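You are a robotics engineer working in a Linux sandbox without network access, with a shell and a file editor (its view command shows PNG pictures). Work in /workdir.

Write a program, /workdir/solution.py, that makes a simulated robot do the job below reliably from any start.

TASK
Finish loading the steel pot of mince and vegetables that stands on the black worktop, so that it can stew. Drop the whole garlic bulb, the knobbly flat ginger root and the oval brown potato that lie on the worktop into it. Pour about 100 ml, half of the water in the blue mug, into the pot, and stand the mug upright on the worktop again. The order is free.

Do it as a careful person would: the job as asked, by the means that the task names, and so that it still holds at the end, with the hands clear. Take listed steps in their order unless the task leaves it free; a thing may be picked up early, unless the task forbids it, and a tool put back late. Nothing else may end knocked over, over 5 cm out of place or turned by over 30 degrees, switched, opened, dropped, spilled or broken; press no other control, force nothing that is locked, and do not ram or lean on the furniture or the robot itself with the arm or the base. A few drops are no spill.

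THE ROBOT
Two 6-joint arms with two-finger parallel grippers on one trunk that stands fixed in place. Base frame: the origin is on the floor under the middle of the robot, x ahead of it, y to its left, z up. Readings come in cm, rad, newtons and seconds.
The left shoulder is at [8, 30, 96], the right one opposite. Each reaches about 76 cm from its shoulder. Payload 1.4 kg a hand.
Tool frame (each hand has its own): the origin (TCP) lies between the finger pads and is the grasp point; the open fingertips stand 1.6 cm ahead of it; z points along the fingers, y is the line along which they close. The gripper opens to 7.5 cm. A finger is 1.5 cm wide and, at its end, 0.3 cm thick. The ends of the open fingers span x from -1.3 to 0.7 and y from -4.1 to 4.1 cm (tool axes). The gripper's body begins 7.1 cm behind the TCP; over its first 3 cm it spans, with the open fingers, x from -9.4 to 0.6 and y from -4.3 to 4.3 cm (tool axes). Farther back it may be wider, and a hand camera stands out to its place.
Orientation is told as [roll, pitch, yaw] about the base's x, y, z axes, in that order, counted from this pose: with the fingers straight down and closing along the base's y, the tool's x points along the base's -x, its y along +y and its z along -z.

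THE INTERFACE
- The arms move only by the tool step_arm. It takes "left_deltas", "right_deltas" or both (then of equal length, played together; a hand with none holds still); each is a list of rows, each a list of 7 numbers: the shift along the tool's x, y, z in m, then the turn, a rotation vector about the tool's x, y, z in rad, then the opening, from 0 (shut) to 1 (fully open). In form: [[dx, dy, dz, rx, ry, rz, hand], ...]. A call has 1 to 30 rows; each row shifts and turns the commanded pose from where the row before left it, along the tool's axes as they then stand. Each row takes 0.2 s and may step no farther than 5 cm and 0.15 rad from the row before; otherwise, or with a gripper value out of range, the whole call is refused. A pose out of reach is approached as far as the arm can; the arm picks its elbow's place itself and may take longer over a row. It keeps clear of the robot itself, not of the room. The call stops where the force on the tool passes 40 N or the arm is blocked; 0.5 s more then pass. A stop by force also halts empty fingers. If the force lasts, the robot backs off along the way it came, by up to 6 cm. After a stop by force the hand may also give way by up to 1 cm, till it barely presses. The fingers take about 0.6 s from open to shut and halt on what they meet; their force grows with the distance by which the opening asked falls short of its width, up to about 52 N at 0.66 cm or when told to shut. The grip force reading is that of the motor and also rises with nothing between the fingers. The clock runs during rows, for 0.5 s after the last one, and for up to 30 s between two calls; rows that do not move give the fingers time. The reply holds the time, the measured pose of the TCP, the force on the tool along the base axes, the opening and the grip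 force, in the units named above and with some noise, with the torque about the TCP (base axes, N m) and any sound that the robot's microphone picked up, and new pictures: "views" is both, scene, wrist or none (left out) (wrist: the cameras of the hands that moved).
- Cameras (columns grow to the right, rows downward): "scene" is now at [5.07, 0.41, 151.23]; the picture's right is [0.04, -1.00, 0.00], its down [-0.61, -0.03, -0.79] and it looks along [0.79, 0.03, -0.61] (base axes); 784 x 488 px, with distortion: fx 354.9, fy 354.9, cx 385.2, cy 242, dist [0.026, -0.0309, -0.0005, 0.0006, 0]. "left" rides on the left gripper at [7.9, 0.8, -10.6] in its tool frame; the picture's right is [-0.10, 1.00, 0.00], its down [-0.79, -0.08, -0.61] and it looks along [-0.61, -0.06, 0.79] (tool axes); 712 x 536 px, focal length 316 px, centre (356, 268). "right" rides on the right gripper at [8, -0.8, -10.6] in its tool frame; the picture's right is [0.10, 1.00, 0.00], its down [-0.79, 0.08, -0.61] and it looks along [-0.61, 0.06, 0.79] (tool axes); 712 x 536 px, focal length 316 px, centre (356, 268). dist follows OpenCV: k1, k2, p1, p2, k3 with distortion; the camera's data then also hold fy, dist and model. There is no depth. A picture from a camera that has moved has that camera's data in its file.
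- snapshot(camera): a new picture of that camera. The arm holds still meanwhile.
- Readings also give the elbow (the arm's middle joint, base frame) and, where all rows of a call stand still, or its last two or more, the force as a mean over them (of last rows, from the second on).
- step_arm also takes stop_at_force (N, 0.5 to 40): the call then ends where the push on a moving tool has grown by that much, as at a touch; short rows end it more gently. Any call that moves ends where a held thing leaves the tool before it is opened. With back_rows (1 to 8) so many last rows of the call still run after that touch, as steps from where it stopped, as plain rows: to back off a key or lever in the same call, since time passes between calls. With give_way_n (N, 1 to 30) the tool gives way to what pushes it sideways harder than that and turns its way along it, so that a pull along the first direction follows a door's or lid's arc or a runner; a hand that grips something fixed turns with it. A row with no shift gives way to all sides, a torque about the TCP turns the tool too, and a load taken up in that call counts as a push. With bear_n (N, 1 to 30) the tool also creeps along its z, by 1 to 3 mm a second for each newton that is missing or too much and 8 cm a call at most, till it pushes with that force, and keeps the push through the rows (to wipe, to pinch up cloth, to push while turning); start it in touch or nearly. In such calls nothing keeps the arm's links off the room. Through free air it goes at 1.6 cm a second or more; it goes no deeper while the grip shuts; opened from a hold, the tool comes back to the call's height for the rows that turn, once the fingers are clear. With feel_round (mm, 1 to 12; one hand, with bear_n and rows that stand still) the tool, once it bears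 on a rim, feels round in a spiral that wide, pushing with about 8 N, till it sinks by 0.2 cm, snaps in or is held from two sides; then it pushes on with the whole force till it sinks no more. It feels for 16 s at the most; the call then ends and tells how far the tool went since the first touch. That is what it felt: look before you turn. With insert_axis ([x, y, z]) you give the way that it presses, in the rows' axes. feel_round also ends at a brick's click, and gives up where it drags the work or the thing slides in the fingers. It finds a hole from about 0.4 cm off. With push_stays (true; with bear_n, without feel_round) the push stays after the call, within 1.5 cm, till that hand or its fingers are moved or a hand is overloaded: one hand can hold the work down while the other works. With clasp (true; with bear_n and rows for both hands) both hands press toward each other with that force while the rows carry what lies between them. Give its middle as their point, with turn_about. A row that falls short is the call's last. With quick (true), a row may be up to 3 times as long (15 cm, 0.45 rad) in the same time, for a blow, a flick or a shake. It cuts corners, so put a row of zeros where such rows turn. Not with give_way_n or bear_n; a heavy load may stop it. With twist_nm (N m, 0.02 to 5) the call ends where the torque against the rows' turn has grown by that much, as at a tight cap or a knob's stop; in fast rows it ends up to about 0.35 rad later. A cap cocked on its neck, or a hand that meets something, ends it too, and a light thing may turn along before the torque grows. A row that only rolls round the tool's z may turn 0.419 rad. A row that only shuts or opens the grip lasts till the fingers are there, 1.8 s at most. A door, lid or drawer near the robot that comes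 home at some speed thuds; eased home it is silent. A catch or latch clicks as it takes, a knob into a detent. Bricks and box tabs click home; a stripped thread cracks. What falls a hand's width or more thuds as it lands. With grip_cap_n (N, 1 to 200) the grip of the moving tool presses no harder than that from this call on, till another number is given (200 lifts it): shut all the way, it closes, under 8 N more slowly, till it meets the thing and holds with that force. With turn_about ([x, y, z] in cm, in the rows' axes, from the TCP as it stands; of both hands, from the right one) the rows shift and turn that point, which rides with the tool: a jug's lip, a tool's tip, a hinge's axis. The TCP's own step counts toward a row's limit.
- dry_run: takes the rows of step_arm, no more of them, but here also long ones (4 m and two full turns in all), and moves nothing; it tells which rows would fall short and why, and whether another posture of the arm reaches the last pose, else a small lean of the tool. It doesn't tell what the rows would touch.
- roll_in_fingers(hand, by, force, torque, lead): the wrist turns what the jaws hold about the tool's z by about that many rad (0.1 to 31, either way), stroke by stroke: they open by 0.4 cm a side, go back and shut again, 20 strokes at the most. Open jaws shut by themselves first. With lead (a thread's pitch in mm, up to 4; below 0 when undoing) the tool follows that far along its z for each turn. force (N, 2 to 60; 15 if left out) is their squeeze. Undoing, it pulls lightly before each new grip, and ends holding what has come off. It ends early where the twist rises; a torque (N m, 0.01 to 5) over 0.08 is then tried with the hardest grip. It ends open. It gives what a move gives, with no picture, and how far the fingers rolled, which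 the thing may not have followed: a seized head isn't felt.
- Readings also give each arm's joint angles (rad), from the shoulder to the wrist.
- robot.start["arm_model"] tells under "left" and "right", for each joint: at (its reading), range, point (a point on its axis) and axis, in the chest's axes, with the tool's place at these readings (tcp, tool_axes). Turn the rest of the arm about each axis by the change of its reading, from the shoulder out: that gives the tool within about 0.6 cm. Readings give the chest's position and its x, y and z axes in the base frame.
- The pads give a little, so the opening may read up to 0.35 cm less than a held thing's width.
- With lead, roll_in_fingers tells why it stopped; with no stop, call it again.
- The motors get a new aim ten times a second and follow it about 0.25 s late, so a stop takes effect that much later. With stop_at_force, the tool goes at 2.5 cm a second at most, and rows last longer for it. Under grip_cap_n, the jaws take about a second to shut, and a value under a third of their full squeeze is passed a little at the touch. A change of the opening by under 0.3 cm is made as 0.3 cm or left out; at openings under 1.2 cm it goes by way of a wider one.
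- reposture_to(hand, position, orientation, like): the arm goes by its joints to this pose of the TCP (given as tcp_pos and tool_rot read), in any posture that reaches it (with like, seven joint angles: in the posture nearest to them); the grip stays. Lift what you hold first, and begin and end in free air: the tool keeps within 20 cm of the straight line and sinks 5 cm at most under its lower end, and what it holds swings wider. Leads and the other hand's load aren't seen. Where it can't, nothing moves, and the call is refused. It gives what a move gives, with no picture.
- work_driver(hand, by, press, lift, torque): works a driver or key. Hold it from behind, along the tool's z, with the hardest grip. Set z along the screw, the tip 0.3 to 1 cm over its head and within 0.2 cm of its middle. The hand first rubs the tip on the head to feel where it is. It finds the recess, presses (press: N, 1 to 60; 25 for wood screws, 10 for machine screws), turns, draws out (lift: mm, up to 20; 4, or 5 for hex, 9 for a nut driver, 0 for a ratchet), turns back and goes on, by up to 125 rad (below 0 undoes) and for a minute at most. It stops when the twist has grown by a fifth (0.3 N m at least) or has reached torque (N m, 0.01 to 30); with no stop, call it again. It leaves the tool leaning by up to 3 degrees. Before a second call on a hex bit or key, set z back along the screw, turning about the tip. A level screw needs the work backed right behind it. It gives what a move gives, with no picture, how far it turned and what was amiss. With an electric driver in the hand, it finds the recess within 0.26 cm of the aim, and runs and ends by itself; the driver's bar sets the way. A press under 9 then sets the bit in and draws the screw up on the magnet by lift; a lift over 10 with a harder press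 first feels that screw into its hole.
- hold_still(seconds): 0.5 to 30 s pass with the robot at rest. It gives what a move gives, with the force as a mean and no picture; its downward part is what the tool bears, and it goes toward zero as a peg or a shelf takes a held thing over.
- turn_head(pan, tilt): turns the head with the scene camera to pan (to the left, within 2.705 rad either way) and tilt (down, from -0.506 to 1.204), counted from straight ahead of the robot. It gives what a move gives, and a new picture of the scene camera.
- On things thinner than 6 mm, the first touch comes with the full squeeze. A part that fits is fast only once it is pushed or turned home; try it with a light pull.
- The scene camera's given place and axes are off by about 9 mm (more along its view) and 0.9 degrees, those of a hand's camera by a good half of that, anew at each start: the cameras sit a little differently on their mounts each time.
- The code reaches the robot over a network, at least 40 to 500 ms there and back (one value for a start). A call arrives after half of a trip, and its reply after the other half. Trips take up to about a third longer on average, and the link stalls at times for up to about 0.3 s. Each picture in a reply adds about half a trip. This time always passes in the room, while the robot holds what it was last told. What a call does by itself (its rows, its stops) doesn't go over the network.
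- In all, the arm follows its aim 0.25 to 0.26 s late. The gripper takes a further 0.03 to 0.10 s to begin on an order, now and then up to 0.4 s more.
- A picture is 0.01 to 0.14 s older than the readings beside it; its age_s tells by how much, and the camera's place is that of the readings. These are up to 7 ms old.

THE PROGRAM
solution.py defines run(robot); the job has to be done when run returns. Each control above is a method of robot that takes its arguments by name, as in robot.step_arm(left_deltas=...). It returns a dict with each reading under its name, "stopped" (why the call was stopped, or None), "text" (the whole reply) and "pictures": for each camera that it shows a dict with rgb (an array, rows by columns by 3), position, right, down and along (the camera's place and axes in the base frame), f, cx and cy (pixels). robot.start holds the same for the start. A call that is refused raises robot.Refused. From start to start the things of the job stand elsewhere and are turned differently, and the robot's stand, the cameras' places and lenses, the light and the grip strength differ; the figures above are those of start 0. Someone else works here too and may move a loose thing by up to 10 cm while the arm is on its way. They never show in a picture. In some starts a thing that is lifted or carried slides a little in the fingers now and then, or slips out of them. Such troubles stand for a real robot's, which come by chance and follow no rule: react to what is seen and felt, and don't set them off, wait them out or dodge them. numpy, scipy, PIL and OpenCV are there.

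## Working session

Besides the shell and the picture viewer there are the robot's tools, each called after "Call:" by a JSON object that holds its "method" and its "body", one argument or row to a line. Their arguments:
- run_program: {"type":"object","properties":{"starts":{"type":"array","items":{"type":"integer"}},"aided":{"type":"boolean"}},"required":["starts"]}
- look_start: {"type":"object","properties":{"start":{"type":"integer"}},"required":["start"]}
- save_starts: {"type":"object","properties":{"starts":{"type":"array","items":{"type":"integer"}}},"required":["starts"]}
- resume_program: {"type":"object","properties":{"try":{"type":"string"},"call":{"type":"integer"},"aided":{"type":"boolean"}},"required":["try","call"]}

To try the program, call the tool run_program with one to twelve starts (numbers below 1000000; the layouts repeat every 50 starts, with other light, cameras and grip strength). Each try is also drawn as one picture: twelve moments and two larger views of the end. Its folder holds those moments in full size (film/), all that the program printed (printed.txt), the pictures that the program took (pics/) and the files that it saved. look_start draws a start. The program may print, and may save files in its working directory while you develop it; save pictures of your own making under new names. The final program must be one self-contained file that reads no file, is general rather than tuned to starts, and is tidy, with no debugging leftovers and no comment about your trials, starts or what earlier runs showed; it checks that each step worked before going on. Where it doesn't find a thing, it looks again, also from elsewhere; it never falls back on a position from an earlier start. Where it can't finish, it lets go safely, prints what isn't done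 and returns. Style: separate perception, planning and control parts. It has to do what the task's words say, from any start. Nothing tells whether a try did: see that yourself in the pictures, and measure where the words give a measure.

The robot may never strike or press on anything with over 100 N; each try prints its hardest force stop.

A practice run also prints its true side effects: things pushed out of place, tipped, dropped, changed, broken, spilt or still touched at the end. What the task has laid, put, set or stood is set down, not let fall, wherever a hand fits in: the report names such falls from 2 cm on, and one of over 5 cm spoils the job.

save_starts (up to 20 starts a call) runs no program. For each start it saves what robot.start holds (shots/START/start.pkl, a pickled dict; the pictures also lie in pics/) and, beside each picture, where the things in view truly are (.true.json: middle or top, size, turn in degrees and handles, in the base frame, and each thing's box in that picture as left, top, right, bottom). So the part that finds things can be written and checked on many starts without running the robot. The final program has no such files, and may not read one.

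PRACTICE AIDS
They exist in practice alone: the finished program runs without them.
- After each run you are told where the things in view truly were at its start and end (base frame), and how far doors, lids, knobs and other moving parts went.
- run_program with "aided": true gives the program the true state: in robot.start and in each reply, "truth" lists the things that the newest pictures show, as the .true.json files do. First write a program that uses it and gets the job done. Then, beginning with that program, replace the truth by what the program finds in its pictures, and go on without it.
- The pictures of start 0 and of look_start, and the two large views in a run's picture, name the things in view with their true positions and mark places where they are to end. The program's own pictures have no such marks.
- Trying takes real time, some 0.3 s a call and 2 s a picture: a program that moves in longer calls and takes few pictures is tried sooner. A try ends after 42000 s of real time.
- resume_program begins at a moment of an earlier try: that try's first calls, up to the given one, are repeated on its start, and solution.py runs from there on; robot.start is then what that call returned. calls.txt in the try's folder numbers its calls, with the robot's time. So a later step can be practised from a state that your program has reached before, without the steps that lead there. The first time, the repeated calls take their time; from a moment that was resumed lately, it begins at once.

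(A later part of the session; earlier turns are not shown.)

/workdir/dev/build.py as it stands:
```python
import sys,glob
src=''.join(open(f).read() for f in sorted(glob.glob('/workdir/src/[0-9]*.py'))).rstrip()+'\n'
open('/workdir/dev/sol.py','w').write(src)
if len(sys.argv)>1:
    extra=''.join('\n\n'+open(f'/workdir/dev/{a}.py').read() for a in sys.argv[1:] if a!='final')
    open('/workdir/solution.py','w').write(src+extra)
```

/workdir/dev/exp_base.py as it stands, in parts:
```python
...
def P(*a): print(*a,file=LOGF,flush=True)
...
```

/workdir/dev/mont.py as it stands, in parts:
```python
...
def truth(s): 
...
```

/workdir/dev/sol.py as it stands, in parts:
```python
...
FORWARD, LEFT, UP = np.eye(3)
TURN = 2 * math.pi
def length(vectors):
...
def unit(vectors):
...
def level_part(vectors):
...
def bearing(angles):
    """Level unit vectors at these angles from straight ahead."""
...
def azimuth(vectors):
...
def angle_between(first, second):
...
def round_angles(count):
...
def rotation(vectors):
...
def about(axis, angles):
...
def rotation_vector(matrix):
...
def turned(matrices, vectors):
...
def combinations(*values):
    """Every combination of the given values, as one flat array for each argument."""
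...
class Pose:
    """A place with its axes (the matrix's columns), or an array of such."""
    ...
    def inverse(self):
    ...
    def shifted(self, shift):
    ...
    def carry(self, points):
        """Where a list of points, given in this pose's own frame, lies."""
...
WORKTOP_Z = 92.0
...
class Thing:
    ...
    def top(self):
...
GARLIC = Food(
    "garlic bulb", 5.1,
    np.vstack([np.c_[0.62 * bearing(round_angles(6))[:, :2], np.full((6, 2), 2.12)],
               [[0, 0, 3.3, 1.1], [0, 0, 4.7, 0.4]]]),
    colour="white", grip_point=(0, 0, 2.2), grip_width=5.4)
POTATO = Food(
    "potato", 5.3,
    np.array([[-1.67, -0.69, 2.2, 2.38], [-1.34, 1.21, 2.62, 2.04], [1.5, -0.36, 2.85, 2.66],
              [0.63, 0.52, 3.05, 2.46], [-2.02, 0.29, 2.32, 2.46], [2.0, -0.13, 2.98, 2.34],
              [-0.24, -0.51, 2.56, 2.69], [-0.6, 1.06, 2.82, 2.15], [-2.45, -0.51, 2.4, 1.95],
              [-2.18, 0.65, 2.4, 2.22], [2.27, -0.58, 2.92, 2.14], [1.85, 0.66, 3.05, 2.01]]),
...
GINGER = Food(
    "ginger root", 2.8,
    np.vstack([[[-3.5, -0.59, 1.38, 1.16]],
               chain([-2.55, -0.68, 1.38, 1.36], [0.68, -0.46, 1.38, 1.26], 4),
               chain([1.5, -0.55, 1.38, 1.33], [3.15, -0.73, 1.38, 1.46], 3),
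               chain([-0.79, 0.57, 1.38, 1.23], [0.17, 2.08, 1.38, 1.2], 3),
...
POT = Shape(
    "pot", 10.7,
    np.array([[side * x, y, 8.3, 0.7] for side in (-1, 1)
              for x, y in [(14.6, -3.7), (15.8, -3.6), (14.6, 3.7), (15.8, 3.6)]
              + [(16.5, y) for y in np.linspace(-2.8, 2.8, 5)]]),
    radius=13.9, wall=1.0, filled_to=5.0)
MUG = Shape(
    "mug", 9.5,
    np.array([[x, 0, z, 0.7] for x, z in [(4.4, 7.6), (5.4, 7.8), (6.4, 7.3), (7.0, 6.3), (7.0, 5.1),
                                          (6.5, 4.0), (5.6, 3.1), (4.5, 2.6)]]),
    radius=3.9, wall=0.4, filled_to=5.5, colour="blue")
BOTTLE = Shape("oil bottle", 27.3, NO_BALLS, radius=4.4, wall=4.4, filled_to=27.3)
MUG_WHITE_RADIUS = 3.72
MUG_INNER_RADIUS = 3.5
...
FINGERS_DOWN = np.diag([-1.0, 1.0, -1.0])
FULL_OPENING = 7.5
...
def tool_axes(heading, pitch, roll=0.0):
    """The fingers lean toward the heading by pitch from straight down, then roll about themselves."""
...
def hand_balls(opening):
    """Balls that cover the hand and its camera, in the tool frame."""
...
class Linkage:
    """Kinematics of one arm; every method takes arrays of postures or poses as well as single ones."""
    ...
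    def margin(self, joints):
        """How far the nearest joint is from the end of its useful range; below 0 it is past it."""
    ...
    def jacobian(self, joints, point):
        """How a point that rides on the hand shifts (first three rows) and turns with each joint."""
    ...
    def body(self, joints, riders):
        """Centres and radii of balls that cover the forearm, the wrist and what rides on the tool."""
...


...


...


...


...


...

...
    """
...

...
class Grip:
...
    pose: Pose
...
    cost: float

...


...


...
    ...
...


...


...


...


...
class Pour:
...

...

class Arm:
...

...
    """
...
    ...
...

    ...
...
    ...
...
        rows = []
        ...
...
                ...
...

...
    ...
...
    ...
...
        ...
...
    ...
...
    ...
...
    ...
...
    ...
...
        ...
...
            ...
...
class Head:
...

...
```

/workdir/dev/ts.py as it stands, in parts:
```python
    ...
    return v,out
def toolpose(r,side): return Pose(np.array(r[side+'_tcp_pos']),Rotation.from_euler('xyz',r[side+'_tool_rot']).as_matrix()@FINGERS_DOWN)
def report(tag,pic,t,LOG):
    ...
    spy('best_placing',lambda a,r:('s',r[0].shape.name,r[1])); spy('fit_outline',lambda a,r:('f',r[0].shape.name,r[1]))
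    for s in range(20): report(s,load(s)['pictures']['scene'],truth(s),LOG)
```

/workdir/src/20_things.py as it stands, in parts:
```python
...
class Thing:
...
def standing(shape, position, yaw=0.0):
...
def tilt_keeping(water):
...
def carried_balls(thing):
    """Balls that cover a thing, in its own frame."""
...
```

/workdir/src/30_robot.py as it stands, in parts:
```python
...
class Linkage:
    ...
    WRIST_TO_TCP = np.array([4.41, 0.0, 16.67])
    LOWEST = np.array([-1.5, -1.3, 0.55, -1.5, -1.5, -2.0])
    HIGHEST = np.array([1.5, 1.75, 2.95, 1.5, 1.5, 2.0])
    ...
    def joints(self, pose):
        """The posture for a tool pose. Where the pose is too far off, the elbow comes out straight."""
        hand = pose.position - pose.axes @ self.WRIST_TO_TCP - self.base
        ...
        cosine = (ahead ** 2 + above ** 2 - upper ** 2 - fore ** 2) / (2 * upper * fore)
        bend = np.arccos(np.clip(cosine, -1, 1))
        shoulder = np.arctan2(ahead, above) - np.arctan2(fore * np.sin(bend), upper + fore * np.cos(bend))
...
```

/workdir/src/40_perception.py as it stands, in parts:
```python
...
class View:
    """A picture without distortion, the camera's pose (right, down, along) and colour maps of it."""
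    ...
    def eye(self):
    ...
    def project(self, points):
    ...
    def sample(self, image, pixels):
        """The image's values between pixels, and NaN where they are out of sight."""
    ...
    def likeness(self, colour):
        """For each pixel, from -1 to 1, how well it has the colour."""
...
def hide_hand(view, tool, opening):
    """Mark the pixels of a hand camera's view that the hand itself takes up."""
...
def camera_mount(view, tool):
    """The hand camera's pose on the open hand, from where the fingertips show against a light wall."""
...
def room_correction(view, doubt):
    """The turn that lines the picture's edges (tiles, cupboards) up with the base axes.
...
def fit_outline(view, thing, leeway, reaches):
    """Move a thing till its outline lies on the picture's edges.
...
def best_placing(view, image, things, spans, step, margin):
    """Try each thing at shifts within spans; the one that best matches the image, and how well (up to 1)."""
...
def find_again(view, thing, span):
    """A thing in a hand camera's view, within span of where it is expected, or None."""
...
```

View /workdir/view/s.png

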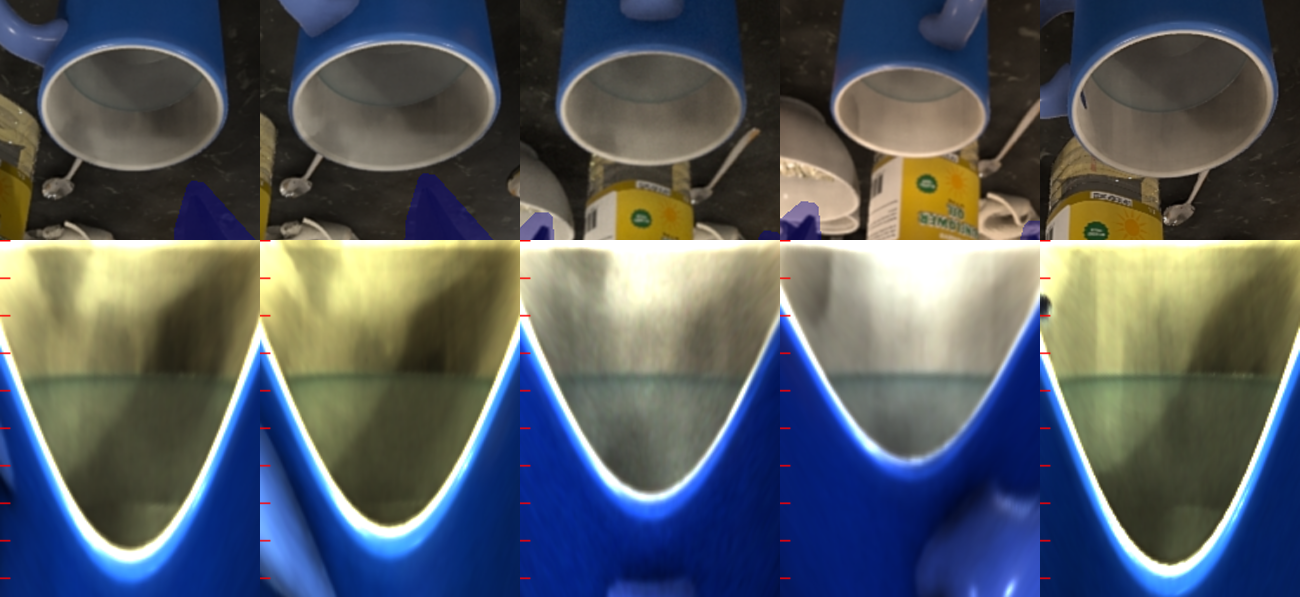

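```bash
cd /workdir/src && cat >> 40_perception.py <<'E'
def find_held_mug(view, mug):
    """The mug in the fingers, where it may have shifted and tipped, or None."""
    image = cv2.GaussianBlur(view.likeness("blue").astype(np.float32), (0, 0), 1.5)
    pivot = mug.top - 1.5 * mug.pose.z
    best, best_share = None, 0.45
    for turns in ([0.0], np.linspace(-0.45, 0.45, 7)):
        trials = []
        for turn in turns:
            tip = about(view.camera.axes[:, 0], turn)
            trials.append(Thing(MUG, Pose(pivot + tip @ (mug.position - pivot), tip @ mug.pose.axes)))
        found, _ = best_placing(view, image, trials, (1.3,) * 3, 0.25, 0.35)
        found, share = fit_outline(view, found, (1, 1, 1, 0.15, 0.15, 0.15), (0.6, 0.35, 0.2, 0.15))
        if share > best_share:
            best, best_share = found, share
    if best is None:
        return None
    axis = np.cross(mug.pose.z, best.pose.z)
    tip = about(unit(axis), angle_between(mug.pose.z, best.pose.z))
    return Thing(MUG, Pose(best.position, tip @ mug.pose.axes))


def water_depth(view, mug):
    """How far under the rim the water meets the far wall of the standing mug, or None."""
    angles = azimuth(mug.position - view.eye) + np.linspace(-1.2, 1.2, 80)
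    depths = np.arange(0.8, 8.4, 0.04)
    wall = mug.top + MUG_INNER_RADIUS * bearing(angles) - depths[:, None, None] * UP
    at_rim = wall + (view.eye - wall) * depths[:, None, None] / (view.eye - wall)[..., 2:]
    open_to_view = (length(at_rim - mug.top) < MUG_INNER_RADIUS - 0.2) | (depths[:, None] < 2.0)
    shade = np.where(open_to_view, view.sample(view.brightness, view.project(wall)), np.nan)
    shade = ndimage.uniform_filter1d(np.nan_to_num(shade), 3, 0) + 0 * shade
    falls = np.ma.masked_invalid(shade[:-6] - shade[6:])
    strength = np.ma.median(falls, 1).filled(0) * (falls.count(1) >= 12)
    best = int(np.argmax(strength))
    return float(depths[best + 3]) if strength[best] > 0.04 else None


E
cat > 50_planning.py <<'E'
# ======================================================================================
# Planning
# ======================================================================================

TIP_CLEARANCE = 0.45
PINCH_DEPTH = 2.6
PINCH_OPENING = 3.6


def beyond(sideways, upward):
    """Signed distance to a box's corner, from the signed distances to its side and to its top."""
    return np.hypot(np.maximum(sideways, 0), np.maximum(upward, 0)) + np.minimum(np.maximum(sideways, upward), 0)


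def distance_to(thing, points):
    """Distance from each point to a standing thing; only a lower bound for points that are far off."""
    shape = thing.shape
    offsets = points - thing.position
    radial, height = np.hypot(offsets[..., 0], offsets[..., 1]), offsets[..., 2]
    distance = np.full(radial.shape, 100.0)
    if shape.radius:
        wall = beyond(np.abs(radial - shape.radius + shape.wall / 2) - shape.wall / 2, height - shape.height)
        distance = np.minimum(wall, beyond(radial - shape.radius, height - shape.filled_to))
    if len(shape.balls):
        extent = (length(shape.balls[:, :2]) + shape.balls[:, 3]).max()
        near = (radial < extent + 7) & (height < shape.height + 7)
        to_balls = (length(points[near][:, None] - thing.balls[:, :3]) - thing.balls[:, 3]).min(-1)
        distance[near] = np.minimum(distance[near], to_balls)
    return distance


def clearance(linkage, joints, riders, things, worktop=True):
    """The least gap between the arm, with what rides on its tool, and the things and the worktop."""
    centres, radii = linkage.body(joints, riders)
    gaps = [distance_to(thing, centres) for thing in things]
    gaps.append(centres[..., 2] - WORKTOP_Z if worktop else np.full(centres.shape[:-1], 100.0))
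    return (np.min(gaps, 0) - radii).min(-1)


def riders_with(opening, held=None):
    """Balls for the hand and for what it holds (a thing in the tool frame)."""
    if held is None:
        return hand_balls(opening)
    balls = carried_balls(held)
    return np.vstack([hand_balls(opening), np.c_[held.pose.carry(balls[:, :3]), balls[:, 3]]])


def shortfall(values, wanted):
    return np.maximum(wanted - values, 0)


def straight_path(linkage, start, goal, count=16):
    """Postures along the straight way between two tool poses."""
    steps = np.linspace(0, 1, count)[:, None]
    turn = rotation_vector(goal.axes @ start.axes.T)
    return linkage.joints(Pose(start.position + steps * (goal.position - start.position),
                               rotation(steps * turn) @ start.axes))


def plan_route(linkage, start, goal, riders, things, wanted=3.0, penalty=None):
    """A smooth path between two postures that keeps clear of the things; None if there is none.

    penalty(tool poses) tells how far each pose breaks a further rule; above 1 it is forbidden.
    """
    def curves(bends, count):
        t = np.linspace(0, 1, count)[:, None]
        return (start + t * (goal - start) + 3 * t * (1 - t) ** 2 * bends[..., :1, :]
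                + 3 * t ** 2 * (1 - t) * bends[..., 1:, :])

    def faults(paths):
        poses = linkage.pose(paths)
        extra = np.zeros(paths.shape[:-1]) if penalty is None else penalty(poses)
        return clearance(linkage, paths, riders, things), linkage.margin(paths), extra, poses

    end_gap, end_margin = (values.min() for values in faults(np.array([start, goal]))[:2])
    random = np.random.default_rng(0)
    best, spread = np.zeros((2, 6)), np.array([0.25, 0.3, 0.35, 0.35, 0.15, 0.15])
    for attempt in range(14):
        bends = best + spread * random.normal(size=(48, 2, 6)) * random.uniform(0.1, 1.0, (48, 1, 1))
        bends[0] = best
        gaps, margins, extra, poses = faults(curves(bends, 26))
        costs = (3 * shortfall(gaps, wanted) ** 2 + 60 * shortfall(gaps, min(1.0, end_gap))
                 + 2000 * shortfall(margins, min(0.0, end_margin)) + 40 * extra).mean(-1)
        costs += 0.08 * length(np.diff(poses.position, axis=1)).sum(-1) + (bends ** 2).sum((1, 2))
        best, spread = bends[np.argmin(costs)], spread * 0.92
        path = curves(best, 60)
        gaps, margins, extra, _ = faults(path)
        safe = gaps.min() > min(0.6, end_gap - 0.3) and margins.min() > min(0.0, end_margin) - 0.04 and extra.max() < 1
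        if safe and (attempt >= 5 or gaps.min() > wanted):
            return path
    return None


@dataclass(frozen=True, eq=False)
class Grip:
    """A way to take a thing: the tool's pose in the thing's frame, the way back out and the opening."""
    pose: Pose
    retreat: np.ndarray
    opening: float
    cost: float

    def tool(self, thing, back=0.0):
        return (thing.pose @ self.pose).shifted(back * (thing.pose.axes @ self.retreat))


def ranked_grips(linkage, thing, others, poses, retreats, opening, costs, backs):
    """The given grips (in the base frame) that can be reached and approached, the best first."""
    stops = [poses.shifted(back * retreats) for back in backs] + [poses.shifted(2.5 * UP)]
    joints = np.stack([linkage.joints(stop) for stop in stops], 1)
    margins = linkage.margin(joints).min(-1)
    kept = np.flatnonzero(margins > 0.02)
    hand = hand_balls(opening)
    gaps = clearance(linkage, joints[kept], hand, others, worktop=False).min(-1)
    behind = hand if thing.shape is MUG else hand[hand[:, 2] < -3]
    own_gaps = clearance(linkage, joints[kept, :-1], behind, [thing]).min(-1)
    costs = (costs[kept] + 1.5 * shortfall(gaps, 1.6) ** 2 + 1.5 * shortfall(own_gaps, 1.0) ** 2
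             + 6 * shortfall(margins[kept], 0.2) + 0.1 * joints[kept, 0, 5] ** 2 + 0.2 * joints[kept, 0, 4] ** 2)
    local = thing.pose.inverse()
    return [Grip(local @ poses[kept[k]], local.axes @ retreats[kept[k]], opening, costs[k])
            for k in np.argsort(costs) if min(gaps[k], own_gaps[k]) > 0.05]


def food_grips(linkage, food, others):
    """Grips across a food's narrow side, as deep between the fingers as the worktop allows."""
    shape = food.shape
    along = azimuth(food.pose.axes[:, 0])
    headings = round_angles(36) if shape.is_round else along + np.array([0, math.pi])
    heading, pitch, lean = combinations(headings, np.radians(np.arange(-25, 56, 5)), np.radians(np.arange(-25, 26, 5)))
    axes = about(UP, heading) @ about(FORWARD, lean) @ tool_axes(0.0, pitch)
    opening = min(FULL_OPENING, shape.grip_width + 2.4)
    target = food.pose.carry(np.array([shape.grip_point]))[0]
    corners = np.array([(x, side * (opening / 2 + 0.3), 0) for x in (-1, 1) for side in (-1, 1)])
    tip, inward = np.array([-0.3, 0, 1.6]), np.array([-0.3, 0, -1.0])
    room = target[2] - WORKTOP_Z - TIP_CLEARANCE + (axes[:, 2] @ corners.T).min(-1)
    rise = axes[:, 2] @ inward
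    depth = np.clip(room / rise, 0.3, 2.0)
    raised = shortfall(room, depth * rise)
    positions = target - turned(axes, tip + depth[:, None] * inward) + raised[:, None] * UP
    costs = 6 * lean ** 2 + 1.5 * (pitch - 0.3) ** 2 + 4 * raised + 0.5 * shortfall(depth, 1.5)
    return ranked_grips(linkage, food, others, Pose(positions, axes), -axes[..., 2], opening, costs, (0, 2, 4.5, 7))


def mug_grips(linkage, mug, others):
    """Pinches of the mug's wall from above, one finger inside and one outside."""
    where, sense, pitch = combinations(round_angles(48), [-1, 1], np.radians(np.arange(10, 56, 5)))
    heading = where + sense * math.pi / 2
    axes = tool_axes(heading, pitch)
    wall = mug.top + (MUG.radius - MUG.wall / 2 - 0.15) * bearing(where)
    positions = wall - PINCH_DEPTH * UP - axes @ np.array([-0.3, 0, 1.6])
    positions -= (PINCH_DEPTH / 2 * np.tan(0.3 - pitch))[:, None] * bearing(heading)
    retreats = UP - (0.5 * np.tan(shortfall(0.2, pitch)))[:, None] * bearing(heading)
    return ranked_grips(linkage, mug, others, Pose(positions, axes), retreats, PINCH_OPENING,
                        2.0 * (pitch - 0.4) ** 2, (0, 1.5, 3.5, 5.5))


def plan_release(linkage, held, opening, pot, things):
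    """The posture that lets a held food go as low in the pot as the hand fits, and its cost; or None."""
    random, count = np.random.default_rng(1), 12000
    shape = held.shape
    extent = (length(shape.balls[:, :2]) + shape.balls[:, 3]).max()
    radial = (POT.radius - POT.wall - extent - 1.0) * np.sqrt(random.uniform(0, 1, count))
    spots = pot.position + radial[:, None] * bearing(random.uniform(0, TURN, count))
    height = POT.filled_to + shape.height / 2 + 0.5 + 10 * random.uniform(0, 1, count) ** 1.5
    axes = tool_axes(azimuth(spots - linkage.base) + random.uniform(-0.6, 0.6, count),
                     random.uniform(0, 1.5, count), random.uniform(-0.8, 0.8, count))
    middle = held.pose.carry(shape.height / 2 * UP[None])[0]
    joints = linkage.joints(Pose(spots + height[:, None] * UP - axes @ middle, axes))
    margins, slope = linkage.margin(joints), np.abs(axes[:, 2, 1])
    kept = np.flatnonzero((margins > 0.03) & (slope < 0.35))[:2500]
    if not len(kept):
        return None
    empty_pot = Thing(replace(POT, filled_to=POT.filled_to - 1.0), pot.pose)
    gaps = clearance(linkage, joints[kept], riders_with(opening, held),
                     [empty_pot if thing is pot else thing for thing in things])
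    costs = (height + 0.1 * radial + 2 * slope + 8 * shortfall(margins, 0.15))[kept] + 2 * shortfall(gaps, 2.0) ** 2
    best = np.argmin(np.where(gaps > 0.9, costs, np.inf))
    return (joints[kept[best]], costs[best]) if gaps[best] > 0.9 else None


def plan_water_views(linkage, mount, mug, things):
    """Postures from which the hand's camera sees far down the mug's inner wall, the best first."""
    random, count = np.random.default_rng(2), 20000
    axes = tool_axes(azimuth(mug.position - linkage.base) + random.uniform(-0.8, 0.8, count),
                     random.uniform(0, 1.4, count), random.uniform(-2, 2, count))
    sight = unit(np.c_[random.uniform(-0.45, 0.45, count), random.uniform(-0.52, -0.2, count), np.ones(count)])
    distance = random.uniform(14, 22, count)
    eyes = mug.top - distance[:, None] * turned(axes @ mount.axes, sight)
    joints = linkage.joints(Pose(eyes - axes @ mount.position, axes))
    visible = 2 * MUG_INNER_RADIUS * (eyes - mug.top)[:, 2] / np.maximum(length(level_part(eyes - mug.top)) - 3.5, 1)
    kept = np.flatnonzero((linkage.margin(joints) > 0.04) & (visible > 5.5) & (visible < 14))[:1500]
    gaps = clearance(linkage, joints[kept], hand_balls(FULL_OPENING), things)
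    costs = (np.abs(visible - 9.5) + 0.15 * distance + 0.8 * np.abs(joints[:, 5]) + np.abs(joints[:, 4]))[kept]
    return [joints[kept[k]] for k in np.argsort(costs + shortfall(gaps, 4.0)) if gaps[k] > 2.5]


@dataclass(frozen=True, eq=False)
class Pour:
    """Where the lip stays, the direction in which the mug tips, and the lip's angle from the handle."""
    lip: np.ndarray
    direction: float
    lip_angle: float
    cost: float = 0.0

    def mug_pose(self, tilt):
        axes = about(bearing(self.direction + math.pi / 2), tilt) @ about(UP, self.direction - self.lip_angle)
        return Pose(self.lip - turned(axes, MUG_WHITE_RADIUS * bearing(self.lip_angle) + MUG.height * UP), axes)

    def tool(self, held, tilt):
        return self.mug_pose(tilt) @ held.pose.inverse()


def plan_pours(linkage, held, pot, things, first_tilt, last_tilt):
    """Ways to tip the held mug over the pot from the first tilt to the last, the best first."""
    random, count = np.random.default_rng(3), 40000
    lips = (pot.position + 9.0 * np.sqrt(random.uniform(0, 1, (count, 1))) * bearing(random.uniform(0, TURN, count))
            + random.uniform(POT.height + 5, POT.height + 15, (count, 1)) * UP)
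    from_pinch = random.uniform(1.2, math.pi, count) * random.choice([-1, 1], count)
    pinch = azimuth(held.pose.inverse().position)
    pours = Pour(lips, random.uniform(0, TURN, count), pinch + from_pinch)
    tilts = np.linspace(first_tilt, last_tilt, 3)
    joints = np.stack([linkage.joints(pours.tool(held, np.full(count, tilt))) for tilt in tilts], 1)
    margins = linkage.margin(joints + [0, 0, 0, -0.12, 0, 0]).min(-1)
    margins = np.minimum(margins, linkage.margin(joints).min(-1))
    landing = length(level_part(lips + 2.0 * bearing(pours.direction) - pot.position))
    heel = length(level_part(lips - 8.0 * bearing(pours.direction) - pot.position))
    costs = (0.25 * (lips[:, 2] - pot.top[2]) + (landing / 5) ** 2 + 0.3 * shortfall(10.0, heel)
             + 10 * shortfall(margins, 0.15) + 0.5 * np.abs(np.abs(from_pinch) - math.pi / 2)
             + 12 * shortfall(0.75, np.cos(pours.lip_angle)) + 0.3 * (joints[:, 1, 4:] ** 2).sum(-1))
    kept = np.flatnonzero((margins > 0.01) & (landing < 8.5))
    kept = kept[np.argsort(costs[kept])[:700]]
    gaps = clearance(linkage, joints[kept], riders_with(1.0, held), things).min(-1)
    costs = costs[kept] + 0.6 * shortfall(gaps, 3.0) ** 2
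    return [Pour(lips[kept[k]], pours.direction[kept[k]], pours.lip_angle[kept[k]], costs[k])
            for k in np.argsort(costs) if gaps[k] > 1.5]


def plan_carry(linkage, start, goal, held, things, most_tilt):
    """A route for the held mug on which it tilts no more than this."""
    def overtilt(tools):
        return shortfall(most_tilt, angle_between((tools @ held.pose).z, UP)) / 0.03

    return plan_route(linkage, start, goal, riders_with(1.0, held), things, 3.0, overtilt)


E
cat > 60_control.py <<'E'
# ======================================================================================
# Control
# ======================================================================================

ROW_SECONDS = 0.2


class Mishap(Exception):
    """A step did not work out as it should have."""


class Arm:
    """Moves one arm along planned postures, and learns from its camera where the hand truly is.

    The true joint angles differ from those read by offsets, and the scene as the head saw it is shifted
    against the arm; a Kalman filter tracks both. The soft joints are commanded ahead of the aim by what
    the load, the friction and the last error call for.
    """
    STIFFNESS = np.array([80.0, 80.0, 80.0, 10.0, 10.0, 10.0])
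    FRICTION = np.radians([0.1, 0.3, 0.3, 0.3, 0.2, 0.2])

    def __init__(self, robot, side):
        self.robot, self.side = robot, side
        self.motors, self.linkage = Linkage(side), Linkage(side)
        self.reply = robot.start
        self.command = self.read_pose
        self.opening = FULL_OPENING
        self.mount = self.read_pose.inverse() @ View(robot.start["pictures"][side]).camera
        self.offsets, self.lead, self.way = np.zeros((3, 6))
        self.doubt = np.diag(np.r_[np.radians([1.5, 1.0, 1.0, 2.5, 2.5, 2.5]), 1.0, 1.0, 0.5] ** 2)
        self.load = np.zeros(4)

    def reading(self, name):
        return self.reply[f"{self.side}_{name}"]

    @property
    def read_pose(self):
        axes = Rotation.from_euler("xyz", self.reading("tool_rot")).as_matrix() @ FINGERS_DOWN
        return Pose(np.array(self.reading("tcp_pos"), float), axes)

    @property
    def joints(self):
        return self.motors.joints(self.read_pose) + self.offsets

    @property
    def tool(self):
        return self.linkage.pose(self.joints)

    @property
    def width(self):
        return self.reading("width")

    def sag(self, joints, load):
        """How far a load (x, y, z in the tool frame, and kg) bends each joint."""
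        point = self.linkage.pose(joints).carry(load[None, :3])[0]
        return -self.linkage.jacobian(joints, point)[2] * load[3] * 0.0981 / self.STIFFNESS

    def play(self, poses, **options):
        """Send the tool through these commanded poses, one row for each."""
        rows = []
        for pose in poses:
            step = self.command.inverse() @ pose
            turn = rotation_vector(step.axes)
            count = max(1, math.ceil(length(step.position) / 4.5), math.ceil(length(turn) / 0.14))
            for k in range(count):
                shift = rotation(-turn * k / count) @ step.position / count / 100
                rows.append([float(value) for value in (*shift, *(turn / count), self.opening / FULL_OPENING)])
            self.command = pose
        for first in range(0, len(rows), 30):
            self.reply = self.robot.step_arm(**{f"{self.side}_deltas": rows[first:first + 30]}, **options)
            if self.reply["stopped"]:
                self.lead, self.way = np.zeros((2, 6))
                self.command = self.motors.pose(self.joints - self.offsets - self.sag(self.joints, self.load))
                raise Mishap(f"the {self.side} arm was stopped: {self.reply['stopped']}")

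    def follow(self, path, speed=18.0, turn_speed=0.5, load=None, rest=0):
        """Go along a path of postures, easing in and out; the load changes to the given one on the way."""
        poses = self.linkage.pose(path)
        turns = length(rotation_vector(poses.axes[1:] @ np.swapaxes(poses.axes[:-1], 1, 2)))
        times = np.cumsum(np.r_[0, np.maximum(length(np.diff(poses.position, axis=0)) / speed, turns / turn_speed) + 1e-6])
        load = self.load if load is None else load
        count = max(math.ceil(1.4 * times[-1] / ROW_SECONDS) + 1, 2 if load is self.load else 6)
        previous, commands = path[0], []
        for part in np.arange(1, count + 1) / count:
            eased = part - 0.7 * math.sin(TURN * part) / TURN
            joints = np.array([np.interp(eased * times[-1], times, column) for column in path.T])
            self.way = np.clip(self.way + (joints - previous) / 0.002, -1, 1)
            sag = (1 - eased) * self.sag(joints, self.load) + eased * self.sag(joints, load)
            commands.append(self.motors.pose(joints - self.offsets - sag + self.lead + self.FRICTION * self.way))
            previous = joints
        self.load = load
        self.play(commands + commands[-1:] * rest)

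    def settle(self, goal, tolerance=0.2, tries=4):
        """Work off what is left of the error at a posture. Returns the remaining distance of the TCP."""
        aim = self.linkage.pose(goal)
        for attempt in range(tries + 1):
            miss = length(self.tool.position - aim.position)
            twist = length(rotation_vector(self.tool.axes @ aim.axes.T))
            if (miss < tolerance and twist < 0.06 * tolerance) or attempt == tries:
                return miss
            error = goal - self.joints
            self.lead = np.clip(self.lead + 0.7 * error, -0.1, 0.1)
            self.follow(np.array([goal, goal]))

    def move_straight(self, goal, speed=6.0, **options):
        path = straight_path(self.linkage, self.tool, goal)
        if self.linkage.margin(path[-1]) < -0.15:
            raise Mishap(f"the {self.side} arm cannot reach that far")
        self.follow(path, speed, **options)
        return path[-1]

    def set_opening(self, opening, rows=1, **options):
        """Open or shut the fingers, evenly over this many rows."""
        for self.opening in np.linspace(self.width, opening, rows + 1)[1:]:
            self.play([self.command], **options)
        self.play([self.command] * 2, **options)

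    def wait(self, seconds):
        self.play([self.command] * max(1, round(seconds / ROW_SECONDS)))

    def picture(self):
        self.reply = self.robot.step_arm(**{f"{self.side}_deltas": [[0.0] * 6 + [self.opening / FULL_OPENING]]},
                                         views="wrist")
        return View(self.reply["pictures"][self.side])

    def calibrate_camera(self):
        """With the open hand before the tiled wall: find the camera's mount and the hand's true bearing."""
        view = self.picture()
        mount = camera_mount(view, self.read_pose)
        if mount is not None:
            self.mount = mount
        self.level(view)
        return mount is not None

    def look(self):
        return self.level(self.picture())

    def level(self, view):
        """Correct the hand's orientation by the room's straight edges in its view, and place the view."""
        view.camera = self.tool @ self.mount
        hide_hand(view, self.tool, self.width)
        slopes = np.c_[self.linkage.jacobian(self.joints, self.tool.position)[3:], np.zeros((3, 3))]
        self.doubt[:6, :6] += np.eye(6) * 0.005 ** 2
        doubt = math.sqrt(np.trace(slopes @ self.doubt @ slopes.T) / 3)
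        correction, noise = room_correction(view, doubt)
        self.learn(slopes, correction, noise + np.eye(3) * 0.004 ** 2)
        view.camera = self.tool @ self.mount
        return view

    def locate(self, view, thing):
        """Find a standing thing in this arm's view and use it as a landmark. Returns it as seen."""
        slopes = np.c_[self.linkage.jacobian(self.joints, thing.position)[:3], np.eye(3)]
        self.doubt[6:, 6:] += np.eye(3) * 0.25 ** 2
        seen = find_again(view, thing, 3.2)
        if seen is None:
            raise Mishap(f"the {thing.shape.name} is not where it was")
        error, noise = thing.position - seen.position, np.diag([0.45, 0.45, 0.05]) ** 2
        if error @ np.linalg.solve(slopes @ self.doubt @ slopes.T + noise, error) > 16:
            self.doubt[6:, 6:] += np.eye(3) * 0.7 ** 2
            raise Mishap(f"the {thing.shape.name} is {length(error):.1f} cm from where it was")
        in_view = view.camera.inverse() @ seen.pose
        self.learn(slopes, error, noise)
        view.camera = self.tool @ self.mount
        pose = view.camera @ in_view
        return standing(thing.shape, pose.position, azimuth(pose.axes[:, 0]))

    def learn(self, slopes, error, noise):
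        gain = self.doubt @ slopes.T @ np.linalg.inv(slopes @ self.doubt @ slopes.T + noise)
        change = gain @ error
        self.offsets = self.offsets + change[:6]
        self.linkage.base = self.linkage.base + change[6:]
        self.doubt = self.doubt - gain @ slopes @ self.doubt


class Head:
    """Takes levelled pictures with the scene camera."""

    def __init__(self, robot):
        self.robot = robot

    def look(self, pan, tilt):
        self.robot.turn_head(pan=float(pan), tilt=float(tilt))
        view = View(self.robot.snapshot(camera="scene")["pictures"]["scene"])
        view.camera = Pose(view.eye, rotation(room_correction(view, 0.018)[0]) @ view.camera.axes)
        return view


E
cd /workdir && python3 dev/build.py && cat > dev/tp.py <<'E'
import sys,time; sys.path.insert(0,'/workdir/dev')
from ts import *
def scene(s):
    t=truth(s); o={}
    for n,sh in (('steel pot',POT),('mug',MUG),('potato',POTATO),('ginger root',GINGER),('garlic bulb',GARLIC)):
        y=np.radians(t[n]['yaw']); p=np.array(t[n]['centre'])-(1.9*bearing(y) if n=='mug' else 0); p[2]=92; o[sh.name]=standing(sh,p,y)
    o['oil bottle']=standing(BOTTLE,o['pot'].position+[14.5,-33,0]); return o
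L={s:Linkage(s) for s in ('left','right')}
def pitch(lk,q): return np.degrees(math.pi-q[1]-q[2]-q[3])
if __name__=='__main__':
  for s in range(20):
    o=scene(s); line=f'{s:2d}'; t0=time.time()
    for n in ('potato','ginger root','garlic bulb'):
        f=o.pop(n); line+=f' |{n[:3]}'
        for side,lk in L.items():
            g=food_grips(lk,f,list(o.values()))
            if not g: continue
            g=g[0]; held=Thing(f.shape,g.pose.inverse()); r=plan_release(lk,held,g.opening,o['pot'],list(o.values())); q=lk.joints(g.tool(f))
            line+=f' {side[0]} c{g.cost:.1f} p{pitch(lk,q):.0f} r{np.degrees(q[5]):.0f} '+('NOREL' if r is None else f'h{(lk.pose(r[0])@held.pose).carry(f.shape.height/2*UP[None])[0,2]-97-f.shape.height/2:.1f}')
    print(line,f'{time.time()-t0:.1f}s')
E
python3 dev/tp.py
```

```text
 0 |pot l c2.1 p45 r45 h1.0 r c0.0 p19 r-18 h4.4 |gin l c1.0 p31 r37 h0.6 r c0.9 p30 r-28 h5.0 |gar l c0.5 p34 r-29 h0.7 1.6s
 1 |pot l c7.7 p56 r44 h1.3 r c0.1 p20 r-20 h0.9 |gin l c2.1 p27 r50 h1.5 r c0.9 p31 r-24 h0.5 |gar l c0.5 p38 r-16 h0.9 r c3.0 p23 r102 h1.0 2.0s
 2 |pot l c1.0 p31 r53 h0.9 r c0.0 p18 r-23 h1.5 |gin l c0.9 p23 r47 h0.6 r c0.9 p28 r-36 h0.6 |gar l c0.5 p35 r-28 h0.9 r c7.8 p40 r-70 h0.9 2.0s
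 3 |pot l c3.7 p52 r-16 h1.3 r c0.2 p10 r-70 h1.2 |gin l c1.4 p23 r56 h1.5 r c0.9 p31 r-28 h0.6 |gar l c0.5 p39 r-12 h0.9 r c1.7 p20 r92 h1.3 2.2s
 4 |pot r c0.0 p20 r4 h1.8 |gin l c0.9 p24 r45 h0.6 r c0.9 p28 r-34 h0.6 |gar l c0.5 p35 r-28 h0.9 1.3s
 5 |pot l c2.4 p44 r-36 h0.7 r c0.5 p9 r71 h1.6 |gin l c1.0 p22 r55 h0.5 r c0.9 p29 r-32 h0.6 |gar l c0.5 p38 r-16 h0.9 r c2.3 p21 r98 h1.0 2.2s
 6 |pot l c0.5 p34 r37 h1.0 r c0.2 p24 r-28 h1.8 |gin l c0.9 p27 r39 h0.6 r c0.9 p25 r-41 h2.8 |gar l c0.6 p29 r-40 h0.7 1.6s
 7 |pot l c0.9 p47 r-24 h1.0 r c0.5 p10 r77 h1.5 |gin l c1.3 p28 r49 h1.5 r c0.9 p31 r-26 h0.9 |gar l c0.5 p38 r-18 h0.9 r c3.5 p23 r111 h0.7 2.0s
 8 |pot l c1.2 p41 r-36 h0.7 r c0.5 p11 r70 h2.1 |gin l c0.9 p23 r47 h0.5 r c0.9 p30 r-31 h0.6 |gar l c0.5 p36 r-23 h0.9 r c5.7 p30 r109 h0.7 1.9s
 9 |pot l c3.7 p45 r-49 h0.5 r c0.4 p13 r74 h0.7 |gin l c0.9 p23 r46 h0.5 r c0.9 p29 r-33 h0.6 |gar l c0.5 p35 r-26 h0.9 r c7.2 p42 r-68 h0.9 1.9s
10 |pot l c1.6 p39 r56 h1.0 r c0.0 p14 r-16 h1.5 |gin l c1.0 p24 r51 h0.5 r c0.9 p30 r-30 h0.5 |gar l c0.5 p37 r-19 h0.9 r c3.7 p22 r107 h0.7 2.0s
11 |pot l c2.1 p42 r50 h1.0 r c0.1 p16 r-16 h1.5 |gin l c1.0 p26 r47 h0.5 r c0.9 p30 r-30 h0.7 |gar l c0.5 p36 r-22 h0.9 r c5.6 p29 r110 h1.2 1.7s
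12 |pot r c0.5 p11 r-79 h1.9 |gin l c2.3 p31 r50 h1.2 r c0.9 p32 r-24 h0.5 |gar l c0.5 p38 r-16 h0.9 r c2.8 p23 r103 h1.0 1.8s
13 |pot l c1.5 p34 r60 h1.2 r c0.0 p14 r-18 h1.2 |gin l c1.0 p19 r55 h0.6 r c0.9 p28 r-34 h0.6 |gar l c0.5 p38 r-18 h0.9 r c2.7 p20 r104 h1.0 1.9s
14 |pot l c3.2 p50 r-40 h0.7 r c0.9 p16 r80 h1.8 |gin l c2.3 p39 r35 h1.5 r c0.9 p32 r-24 h5.0 |gar l c0.5 p35 r-26 h1.3 1.1s
15 |pot l c1.4 p47 r-23 h0.7 r c0.5 p11 r-82 h2.1 |gin l c1.0 p26 r47 h0.5 r c0.9 p30 r-30 h0.7 |gar l c0.5 p37 r-22 h0.9 r c5.5 p29 r110 h1.2 1.6s
16 |pot l c1.0 p35 r51 h0.9 r c0.0 p18 r-22 h1.8 |gin l c0.9 p24 r45 h0.6 r c0.9 p28 r-34 h0.6 |gar l c0.5 p35 r-28 h0.9 1.6s
17 |pot l c1.2 p33 r59 h0.7 r c0.0 p14 r-15 h1.4 |gin l c0.9 p23 r47 h0.5 r c0.9 p29 r-32 h0.6 |gar l c0.5 p36 r-25 h0.9 r c6.3 p31 r107 h0.7 1.8s
18 |pot l c4.5 p32 r112 h1.8 r c0.3 p17 r59 h5.0 |gin l c0.9 p29 r32 h0.5 r c0.9 p29 r-32 h7.3 |gar l c0.5 p31 r-37 h1.0 1.2s
19 |pot l c5.2 p45 r63 h1.3 r c0.1 p30 r-4 h0.9 |gin l c0.9 p23 r48 h0.5 r c0.9 p30 r-31 h0.7 |gar l c0.5 p36 r-23 h0.9 r c5.7 p30 r109 h0.7 1.7s
```

```bash
cd /workdir && cat > /tmp/tm.py <<'E'
import sys,time; sys.path.insert(0,'/workdir/dev')
from tp import *
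lk=L['right']; mount=Pose(np.array([8,-.8,-10.6]),Rotation.from_matrix(np.array([[.1,1,0],[-.79,.08,-.61],[-.61,.06,.79]]).T).as_matrix())
print(np.degrees([tilt_keeping(v) for v in (240,205,105,70)]))
for s in (0,1,3,6,9,12,13,14,18):
    o=scene(s); t0=time.time(); m=o['mug']; oth=[o['pot'],o['oil bottle']]
    G=mug_grips(lk,m,oth); V=plan_water_views(lk,mount,m,oth+[m]); line=f'{s:2d} grips {len(G)} views {len(V)}'
    if V: line+=f' (p{pitch(lk,V[0]):.0f} r{np.degrees(V[0][5]):.0f})'
    seen=set()
    for g in G:
        q=lk.joints(g.tool(m)); key=round(np.degrees(np.arccos(-g.pose.z[2]))/5)*5
        if key in seen or key%10: continue
        seen.add(key); held=Thing(MUG,g.pose.inverse()); P=plan_pours(lk,held,o['pot'],oth,np.radians(37),np.radians(66))
        line+=f'\n    p{key} c{g.cost:.1f} pours {len(P)}'
        if P:
            p=P[0]; q2=lk.joints(p.tool(held,np.radians(37))); t1=time.time(); r=plan_carry(lk,lk.joints(g.tool(m).shifted(2.5*UP)),q2,held,oth,np.radians(38))
            line+=f' c{p.cost:.1f} lip{p.lip-o["pot"].position} dir{np.degrees(p.direction):.0f} rel{np.degrees((p.lip_angle-azimuth(g.pose.position)+np.pi)%TURN-np.pi):.0f} q{np.degrees(q2).round()} carry {r is not None}'
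        if len(seen)>=3: break
    print(line,f'{time.time()-t0:.1f}s')
E
python3 /tmp/tm.py
```

```text
[37.2 45.6 62.5 69.1]
 0 grips 0 views 708 (p28 r83) 0.1s
 1 grips 112 views 1107 (p25 r-3)
    p30 c0.0 pours 171 c4.0 lip[ 1.8  1.2 18. ] dir233 rel78 q[32. 44. 38. 32. 19.  9.] carry True
    p20 c0.7 pours 13 c7.0 lip[-4.7 -4.2 15.9] dir245 rel111 q[ 31.  31.  52.  44.  16. -12.] carry True
    p40 c0.8 pours 233 c3.4 lip[ 1.6  0.6 19.9] dir201 rel73 q[ 38.  37.  55.  11. -13.   1.] carry True 1.1s
 3 grips 123 views 1117 (p25 r-3)
    p30 c0.0 pours 255 c2.2 lip[ 1.8  1.2 18. ] dir233 rel78 q[35. 28. 64. 22. 17.  7.] carry True
    p20 c0.7 pours 203 c2.5 lip[-1.  -0.1 16.5] dir241 rel121 q[ 37.  38.  38.  51.   6. -26.] carry True
    p40 c0.8 pours 272 c2.4 lip[ 1.4  0.4 20. ] dir224 rel85 q[37. 22. 78.  4.  2. -4.] carry True 1.0s
 6 grips 105 views 1119 (p25 r-3)
    p30 c0.0 pours 0
    p40 c0.8 pours 3 c5.3 lip[-4.2 -5.1 17.7] dir164 rel-121 q[ 46.  45.  37.  31. -32.  13.] carry True
    p20 c0.9 pours 0 0.5s
 9 grips 65 views 1075 (p32 r8)
    p30 c0.0 pours 25 c5.4 lip[-6.1 -3.5 19. ] dir267 rel98 q[34. 33. 50. 38. 37.  7.] carry True
    p40 c0.8 pours 194 c2.8 lip[ 0.8 -0.4 20.7] dir225 rel81 q[39. 44. 42. 18.  4. -0.] carry True 0.8s
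12 grips 59 views 1063 (p34 r-12)
    p30 c0.0 pours 186 c2.4 lip[ 1.8  1.2 18. ] dir233 rel78 q[32. 43. 40. 32. 19.  9.] carry True
    p40 c0.8 pours 206 c2.4 lip[ 1.4  0.4 20. ] dir224 rel85 q[34. 33. 61.  9.  5. -3.] carry True 0.8s
13 grips 90 views 1052 (p25 r-3)
    p30 c0.0 pours 222 c2.3 lip[ 1.8  1.2 18. ] dir233 rel78 q[39. 33. 57. 24. 13.  6.] carry True
    p40 c0.8 pours 210 c2.4 lip[ 1.4  0.4 20. ] dir224 rel85 q[42. 26. 71.  6. -2. -5.] carry True 0.9s
14 grips 0 views 827 (p28 r82) 0.0s
18 grips 0 views 819 (p28 r82) 0.0s
```

```bash
cd /workdir && python3 - <<'E'
p='src/30_robot.py'; s=open(p).read()
s=s.replace('"""The posture for a tool pose. Where the pose is too far off, the elbow comes out straight."""','"""The posture for a tool pose. Where the pose is too far off, the elbow comes out overstretched."""')
s=s.replace("bend = np.arccos(np.clip(cosine, -1, 1))","bend = np.arccos(np.clip(cosine, -1, 1)) - np.sqrt(np.maximum(cosine - 1, 0))")
s=s.replace("[-1.5, -1.3, 0.55,","[-1.5, -1.3, 0.52,")
open(p,'w').write(s)
p='src/50_planning.py'; s=open(p).read()
s=s.replace('''def straight_path(''','''def minimise(cost, ranges):
    """Random search that narrows round its best finds. cost takes one array for each range."""
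    random = np.random.default_rng(0)
    low, high = np.array(ranges, float).T
    samples = random.uniform(low, high, (8000, len(low)))
    for spread in (0.12, 0.08, 0.05, 0.03, 0.015, 0.0):
        costs = cost(*samples.T)
        order = np.argsort(costs)[:16]
        best = samples[order]
        near = best[random.integers(0, 16, 500)] + spread * (high - low) * random.normal(size=(500, len(low)))
        samples = np.vstack([best, np.clip(near, low, high)])
    return best[0], costs[order[0]]


def posture_cost(linkage, joints, riders, things, least_gap, wanted_gap):
    """The cost of series of postures: INFEASIBLE or more where one is out of reach or has too little room."""
    margins = linkage.margin(joints).min(-1)
    gaps = np.zeros(len(joints))
    reached = margins > 0.02
    gaps[reached] = clearance(linkage, joints[reached], riders, things).min(-1)
    return (INFEASIBLE * ((gaps < least_gap) + 2 * ~reached + 20 * shortfall(margins, 0.02))
            + 8 * shortfall(margins, 0.15) + 2 * (shortfall(gaps, wanted_gap) / (wanted_gap - least_gap)) ** 2)


def straight_path(''')
s=s.replace("PINCH_OPENING = 3.6\n","PINCH_OPENING = 3.6\nINFEASIBLE = 100.0\n")
s=s.replace("[poses.shifted(2.5 * UP)]","[poses.shifted(1.2 * UP)]")
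s=s.replace("np.radians(np.arange(10, 56, 5)))\n    heading = where","np.radians(np.arange(10, 61, 5)))\n    heading = where")
s=s.replace('''    retreats = UP - (0.5 * np.tan(shortfall(0.2, pitch)))[:, None] * bearing(heading)
''','''    retreats = UP - np.tan(shortfall(0.2, pitch))[:, None] * bearing(heading)
''')
a=s.index('def plan_release'); b=s.index('@dataclass(frozen=True, eq=False)\nclass Pour')
s=s[:a]+'''def plan_release(linkage, held, opening, pot, things):
    """The posture that lets a held food go as low in the pot as the hand fits (or None), and its cost."""
    shape, riders = held.shape, riders_with(opening, held)
    middle = held.pose.carry(shape.height / 2 * UP[None])[0]
    extent = (length(shape.balls[:, :2]) + shape.balls[:, 3]).max()
    lowest = POT.filled_to + shape.height / 2 + 0.5
    things = [Thing(replace(POT, filled_to=POT.filled_to - 1.5), pot.pose) if thing is pot else thing for thing in things]

    def tool(radial, where, height, heading, pitch, roll):
        spots = pot.position + radial[..., None] * bearing(where) + height[..., None] * UP
        axes = tool_axes(azimuth(spots - linkage.base) + heading, pitch, roll)
        return Pose(spots - axes @ middle, axes)

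    def cost(radial, where, height, *angles):
        tools = tool(radial, where, height, *angles)
        jaw_slope = np.abs(tools.axes[:, 2, 1])
        return (height - lowest + 0.1 * radial + 2 * jaw_slope + 40 * shortfall(0.3, jaw_slope)
                + posture_cost(linkage, linkage.joints(tools)[:, None], riders, things, 0.9, 2.0))

    best, least = minimise(cost, [(0, POT.radius - POT.wall - extent - 1.0), (-4, 4), (lowest, lowest + 10),
                                  (-0.6, 0.6), (0, 1.5), (-0.8, 0.8)])
    return (linkage.joints(tool(*best)) if least < INFEASIBLE else None), least


def plan_water_view(linkage, mount, mug, things, depth_seen):
    """A posture from which the hand's camera sees about this far down the mug's inner wall, or None."""
    def eyes_and_joints(heading, pitch, roll, across, down, distance):
        axes = tool_axes(azimuth(mug.position - linkage.base) + heading, pitch, roll)
        sight = unit(np.stack([across, down, np.ones_like(down)], -1))
        eyes = mug.top - distance[..., None] * turned(axes @ mount.axes, sight)
        return eyes - mug.top, linkage.joints(Pose(eyes - axes @ mount.position, axes))

    def cost(*values):
        eyes, joints = eyes_and_joints(*values)
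        seen = 2 * MUG_INNER_RADIUS * eyes[:, 2] / np.maximum(length(level_part(eyes)) - MUG_INNER_RADIUS, 1)
        return (np.abs(seen - depth_seen) + 0.15 * length(eyes) + 0.8 * np.abs(joints[:, 4:]).sum(-1)
                + posture_cost(linkage, joints[:, None], hand_balls(FULL_OPENING), things, 2.5, 4.0))

    best, least = minimise(cost, [(-0.8, 0.8), (0, 1.4), (-2, 2), (-0.4, 0.4), (-0.5, -0.25), (15, 22)])
    return eyes_and_joints(*best)[1] if least < INFEASIBLE else None


'''+s[b:]
s=s.replace('''    lip_angle: float
    cost: float = 0.0
''','''    lip_angle: float
''')
a=s.index('def plan_pours'); b=s.index('def plan_carry')
s=s[:a]+'''def plan_pour(linkage, held, pot, things, first_tilt, last_tilt):
    """A way to tip the held mug over the pot from the first tilt to the last (or None), and its cost."""
    pinch, riders = azimuth(held.pose.inverse().position), riders_with(1.0, held)

    def pours(radial, where, height, direction, from_pinch):
        lips = pot.top + radial[..., None] * bearing(where) + height[..., None] * UP
        return Pour(lips, direction, pinch + from_pinch)

    def cost(radial, where, height, direction, from_pinch):
        pour = pours(radial, where, height, direction, from_pinch)
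        joints = np.stack([linkage.joints(pour.tool(held, np.full(len(height), tilt)))
                           for tilt in np.linspace(first_tilt, last_tilt, 3)], 1)
        landing = length(level_part(pour.lip + 2.0 * bearing(direction) - pot.position))
        heel = length(level_part(pour.lip - 8.0 * bearing(direction) - pot.position))
        return (0.25 * height + (landing / 5) ** 2 + 20 * shortfall(8.5, landing) + 0.3 * shortfall(10.0, heel)
                + np.cos(from_pinch) ** 2 + 12 * shortfall(0.75, np.cos(pour.lip_angle))
                + 0.3 * (joints[:, 1, 4:] ** 2).sum(-1) + posture_cost(linkage, joints, riders, things, 1.2, 3.0))

    best, least = minimise(cost, [(0, 9), (-4, 4), (4, 16), (0, TURN), (1.2, TURN - 1.2)])
    return (pours(*best) if least < INFEASIBLE else None), least


'''+s[b:]
open(p,'w').write(s)
s=open('/tmp/tm.py').read()
s=s.replace("V=plan_water_views(lk,mount,m,oth+[m])","V=[plan_water_view(lk,mount,m,oth+[m],9.5)]").replace(" views {len(V)}","")
s=s.replace("P=plan_pours(","p,c=plan_pour(").replace(" pours {len(P)}","").replace("if P:","if p:").replace("p=P[0]; ","").replace("c{p.cost:.1f}","c{c:.1f}").replace("radians(37)","radians(39)").replace("radians(38)","radians(40)").replace("2.5*UP","1.2*UP").replace("(0,1,3,6,9,12,13,14,18)","(0,6,9,13,14,18)").replace("or key%10","or (key%10 and key<45)")
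open('/tmp/tm.py','w').write(s)
E
python3 dev/build.py; python3 /tmp/tm.py
```

```text
[37.2 45.6 62.5 69.1]
 0 grips 0 (p56 r-68) 0.2s
 6 grips 108 (p35 r-0)
    p30 c0.0 c4.1 lip[-3.9 -5.4 14.7] dir187 rel-108 q[ 43.  46.  40.  29. -18.  12.] carry True
    p40 c0.8 c3.2 lip[-3.1 -3.6 15. ] dir175 rel-130 q[ 43.  48.  38.  25. -15.  26.] carry True
    p20 c0.8 c30.1 lip[-5.7 -5.2 14.7] dir208 rel-69 q[ 43.  49.  31.  43. -15. -16.] carry True 1.1s
 9 grips 70 (p35 r5)
    p30 c0.0 c4.3 lip[-4.7 -1.1 20.5] dir242 rel101 q[ 41.  38.  40.  34.   7. -13.] carry True
    p40 c0.8 c2.2 lip[ 1.8  1.  19.2] dir229 rel87 q[40. 47. 40. 14.  4. -4.] carry True 0.9s
13 grips 94 (p34 r1)
    p30 c0.0 c2.1 lip[ 2.2  0.6 18.1] dir216 rel77 q[42. 32. 59. 20. -5. -1.] carry True
    p40 c0.8 c2.2 lip[ 2.3  0.6 18.8] dir232 rel92 q[40. 26. 74.  1.  2. -8.] carry True
    p20 c1.0 c3.4 lip[-2.5  0.1 21.4] dir232 rel80 q[42. 35. 38. 48.  8.  3.] carry True 1.5s
14 grips 0 (p53 r-67) 0.1s
18 grips 0 (p41 r66) 0.1s
```

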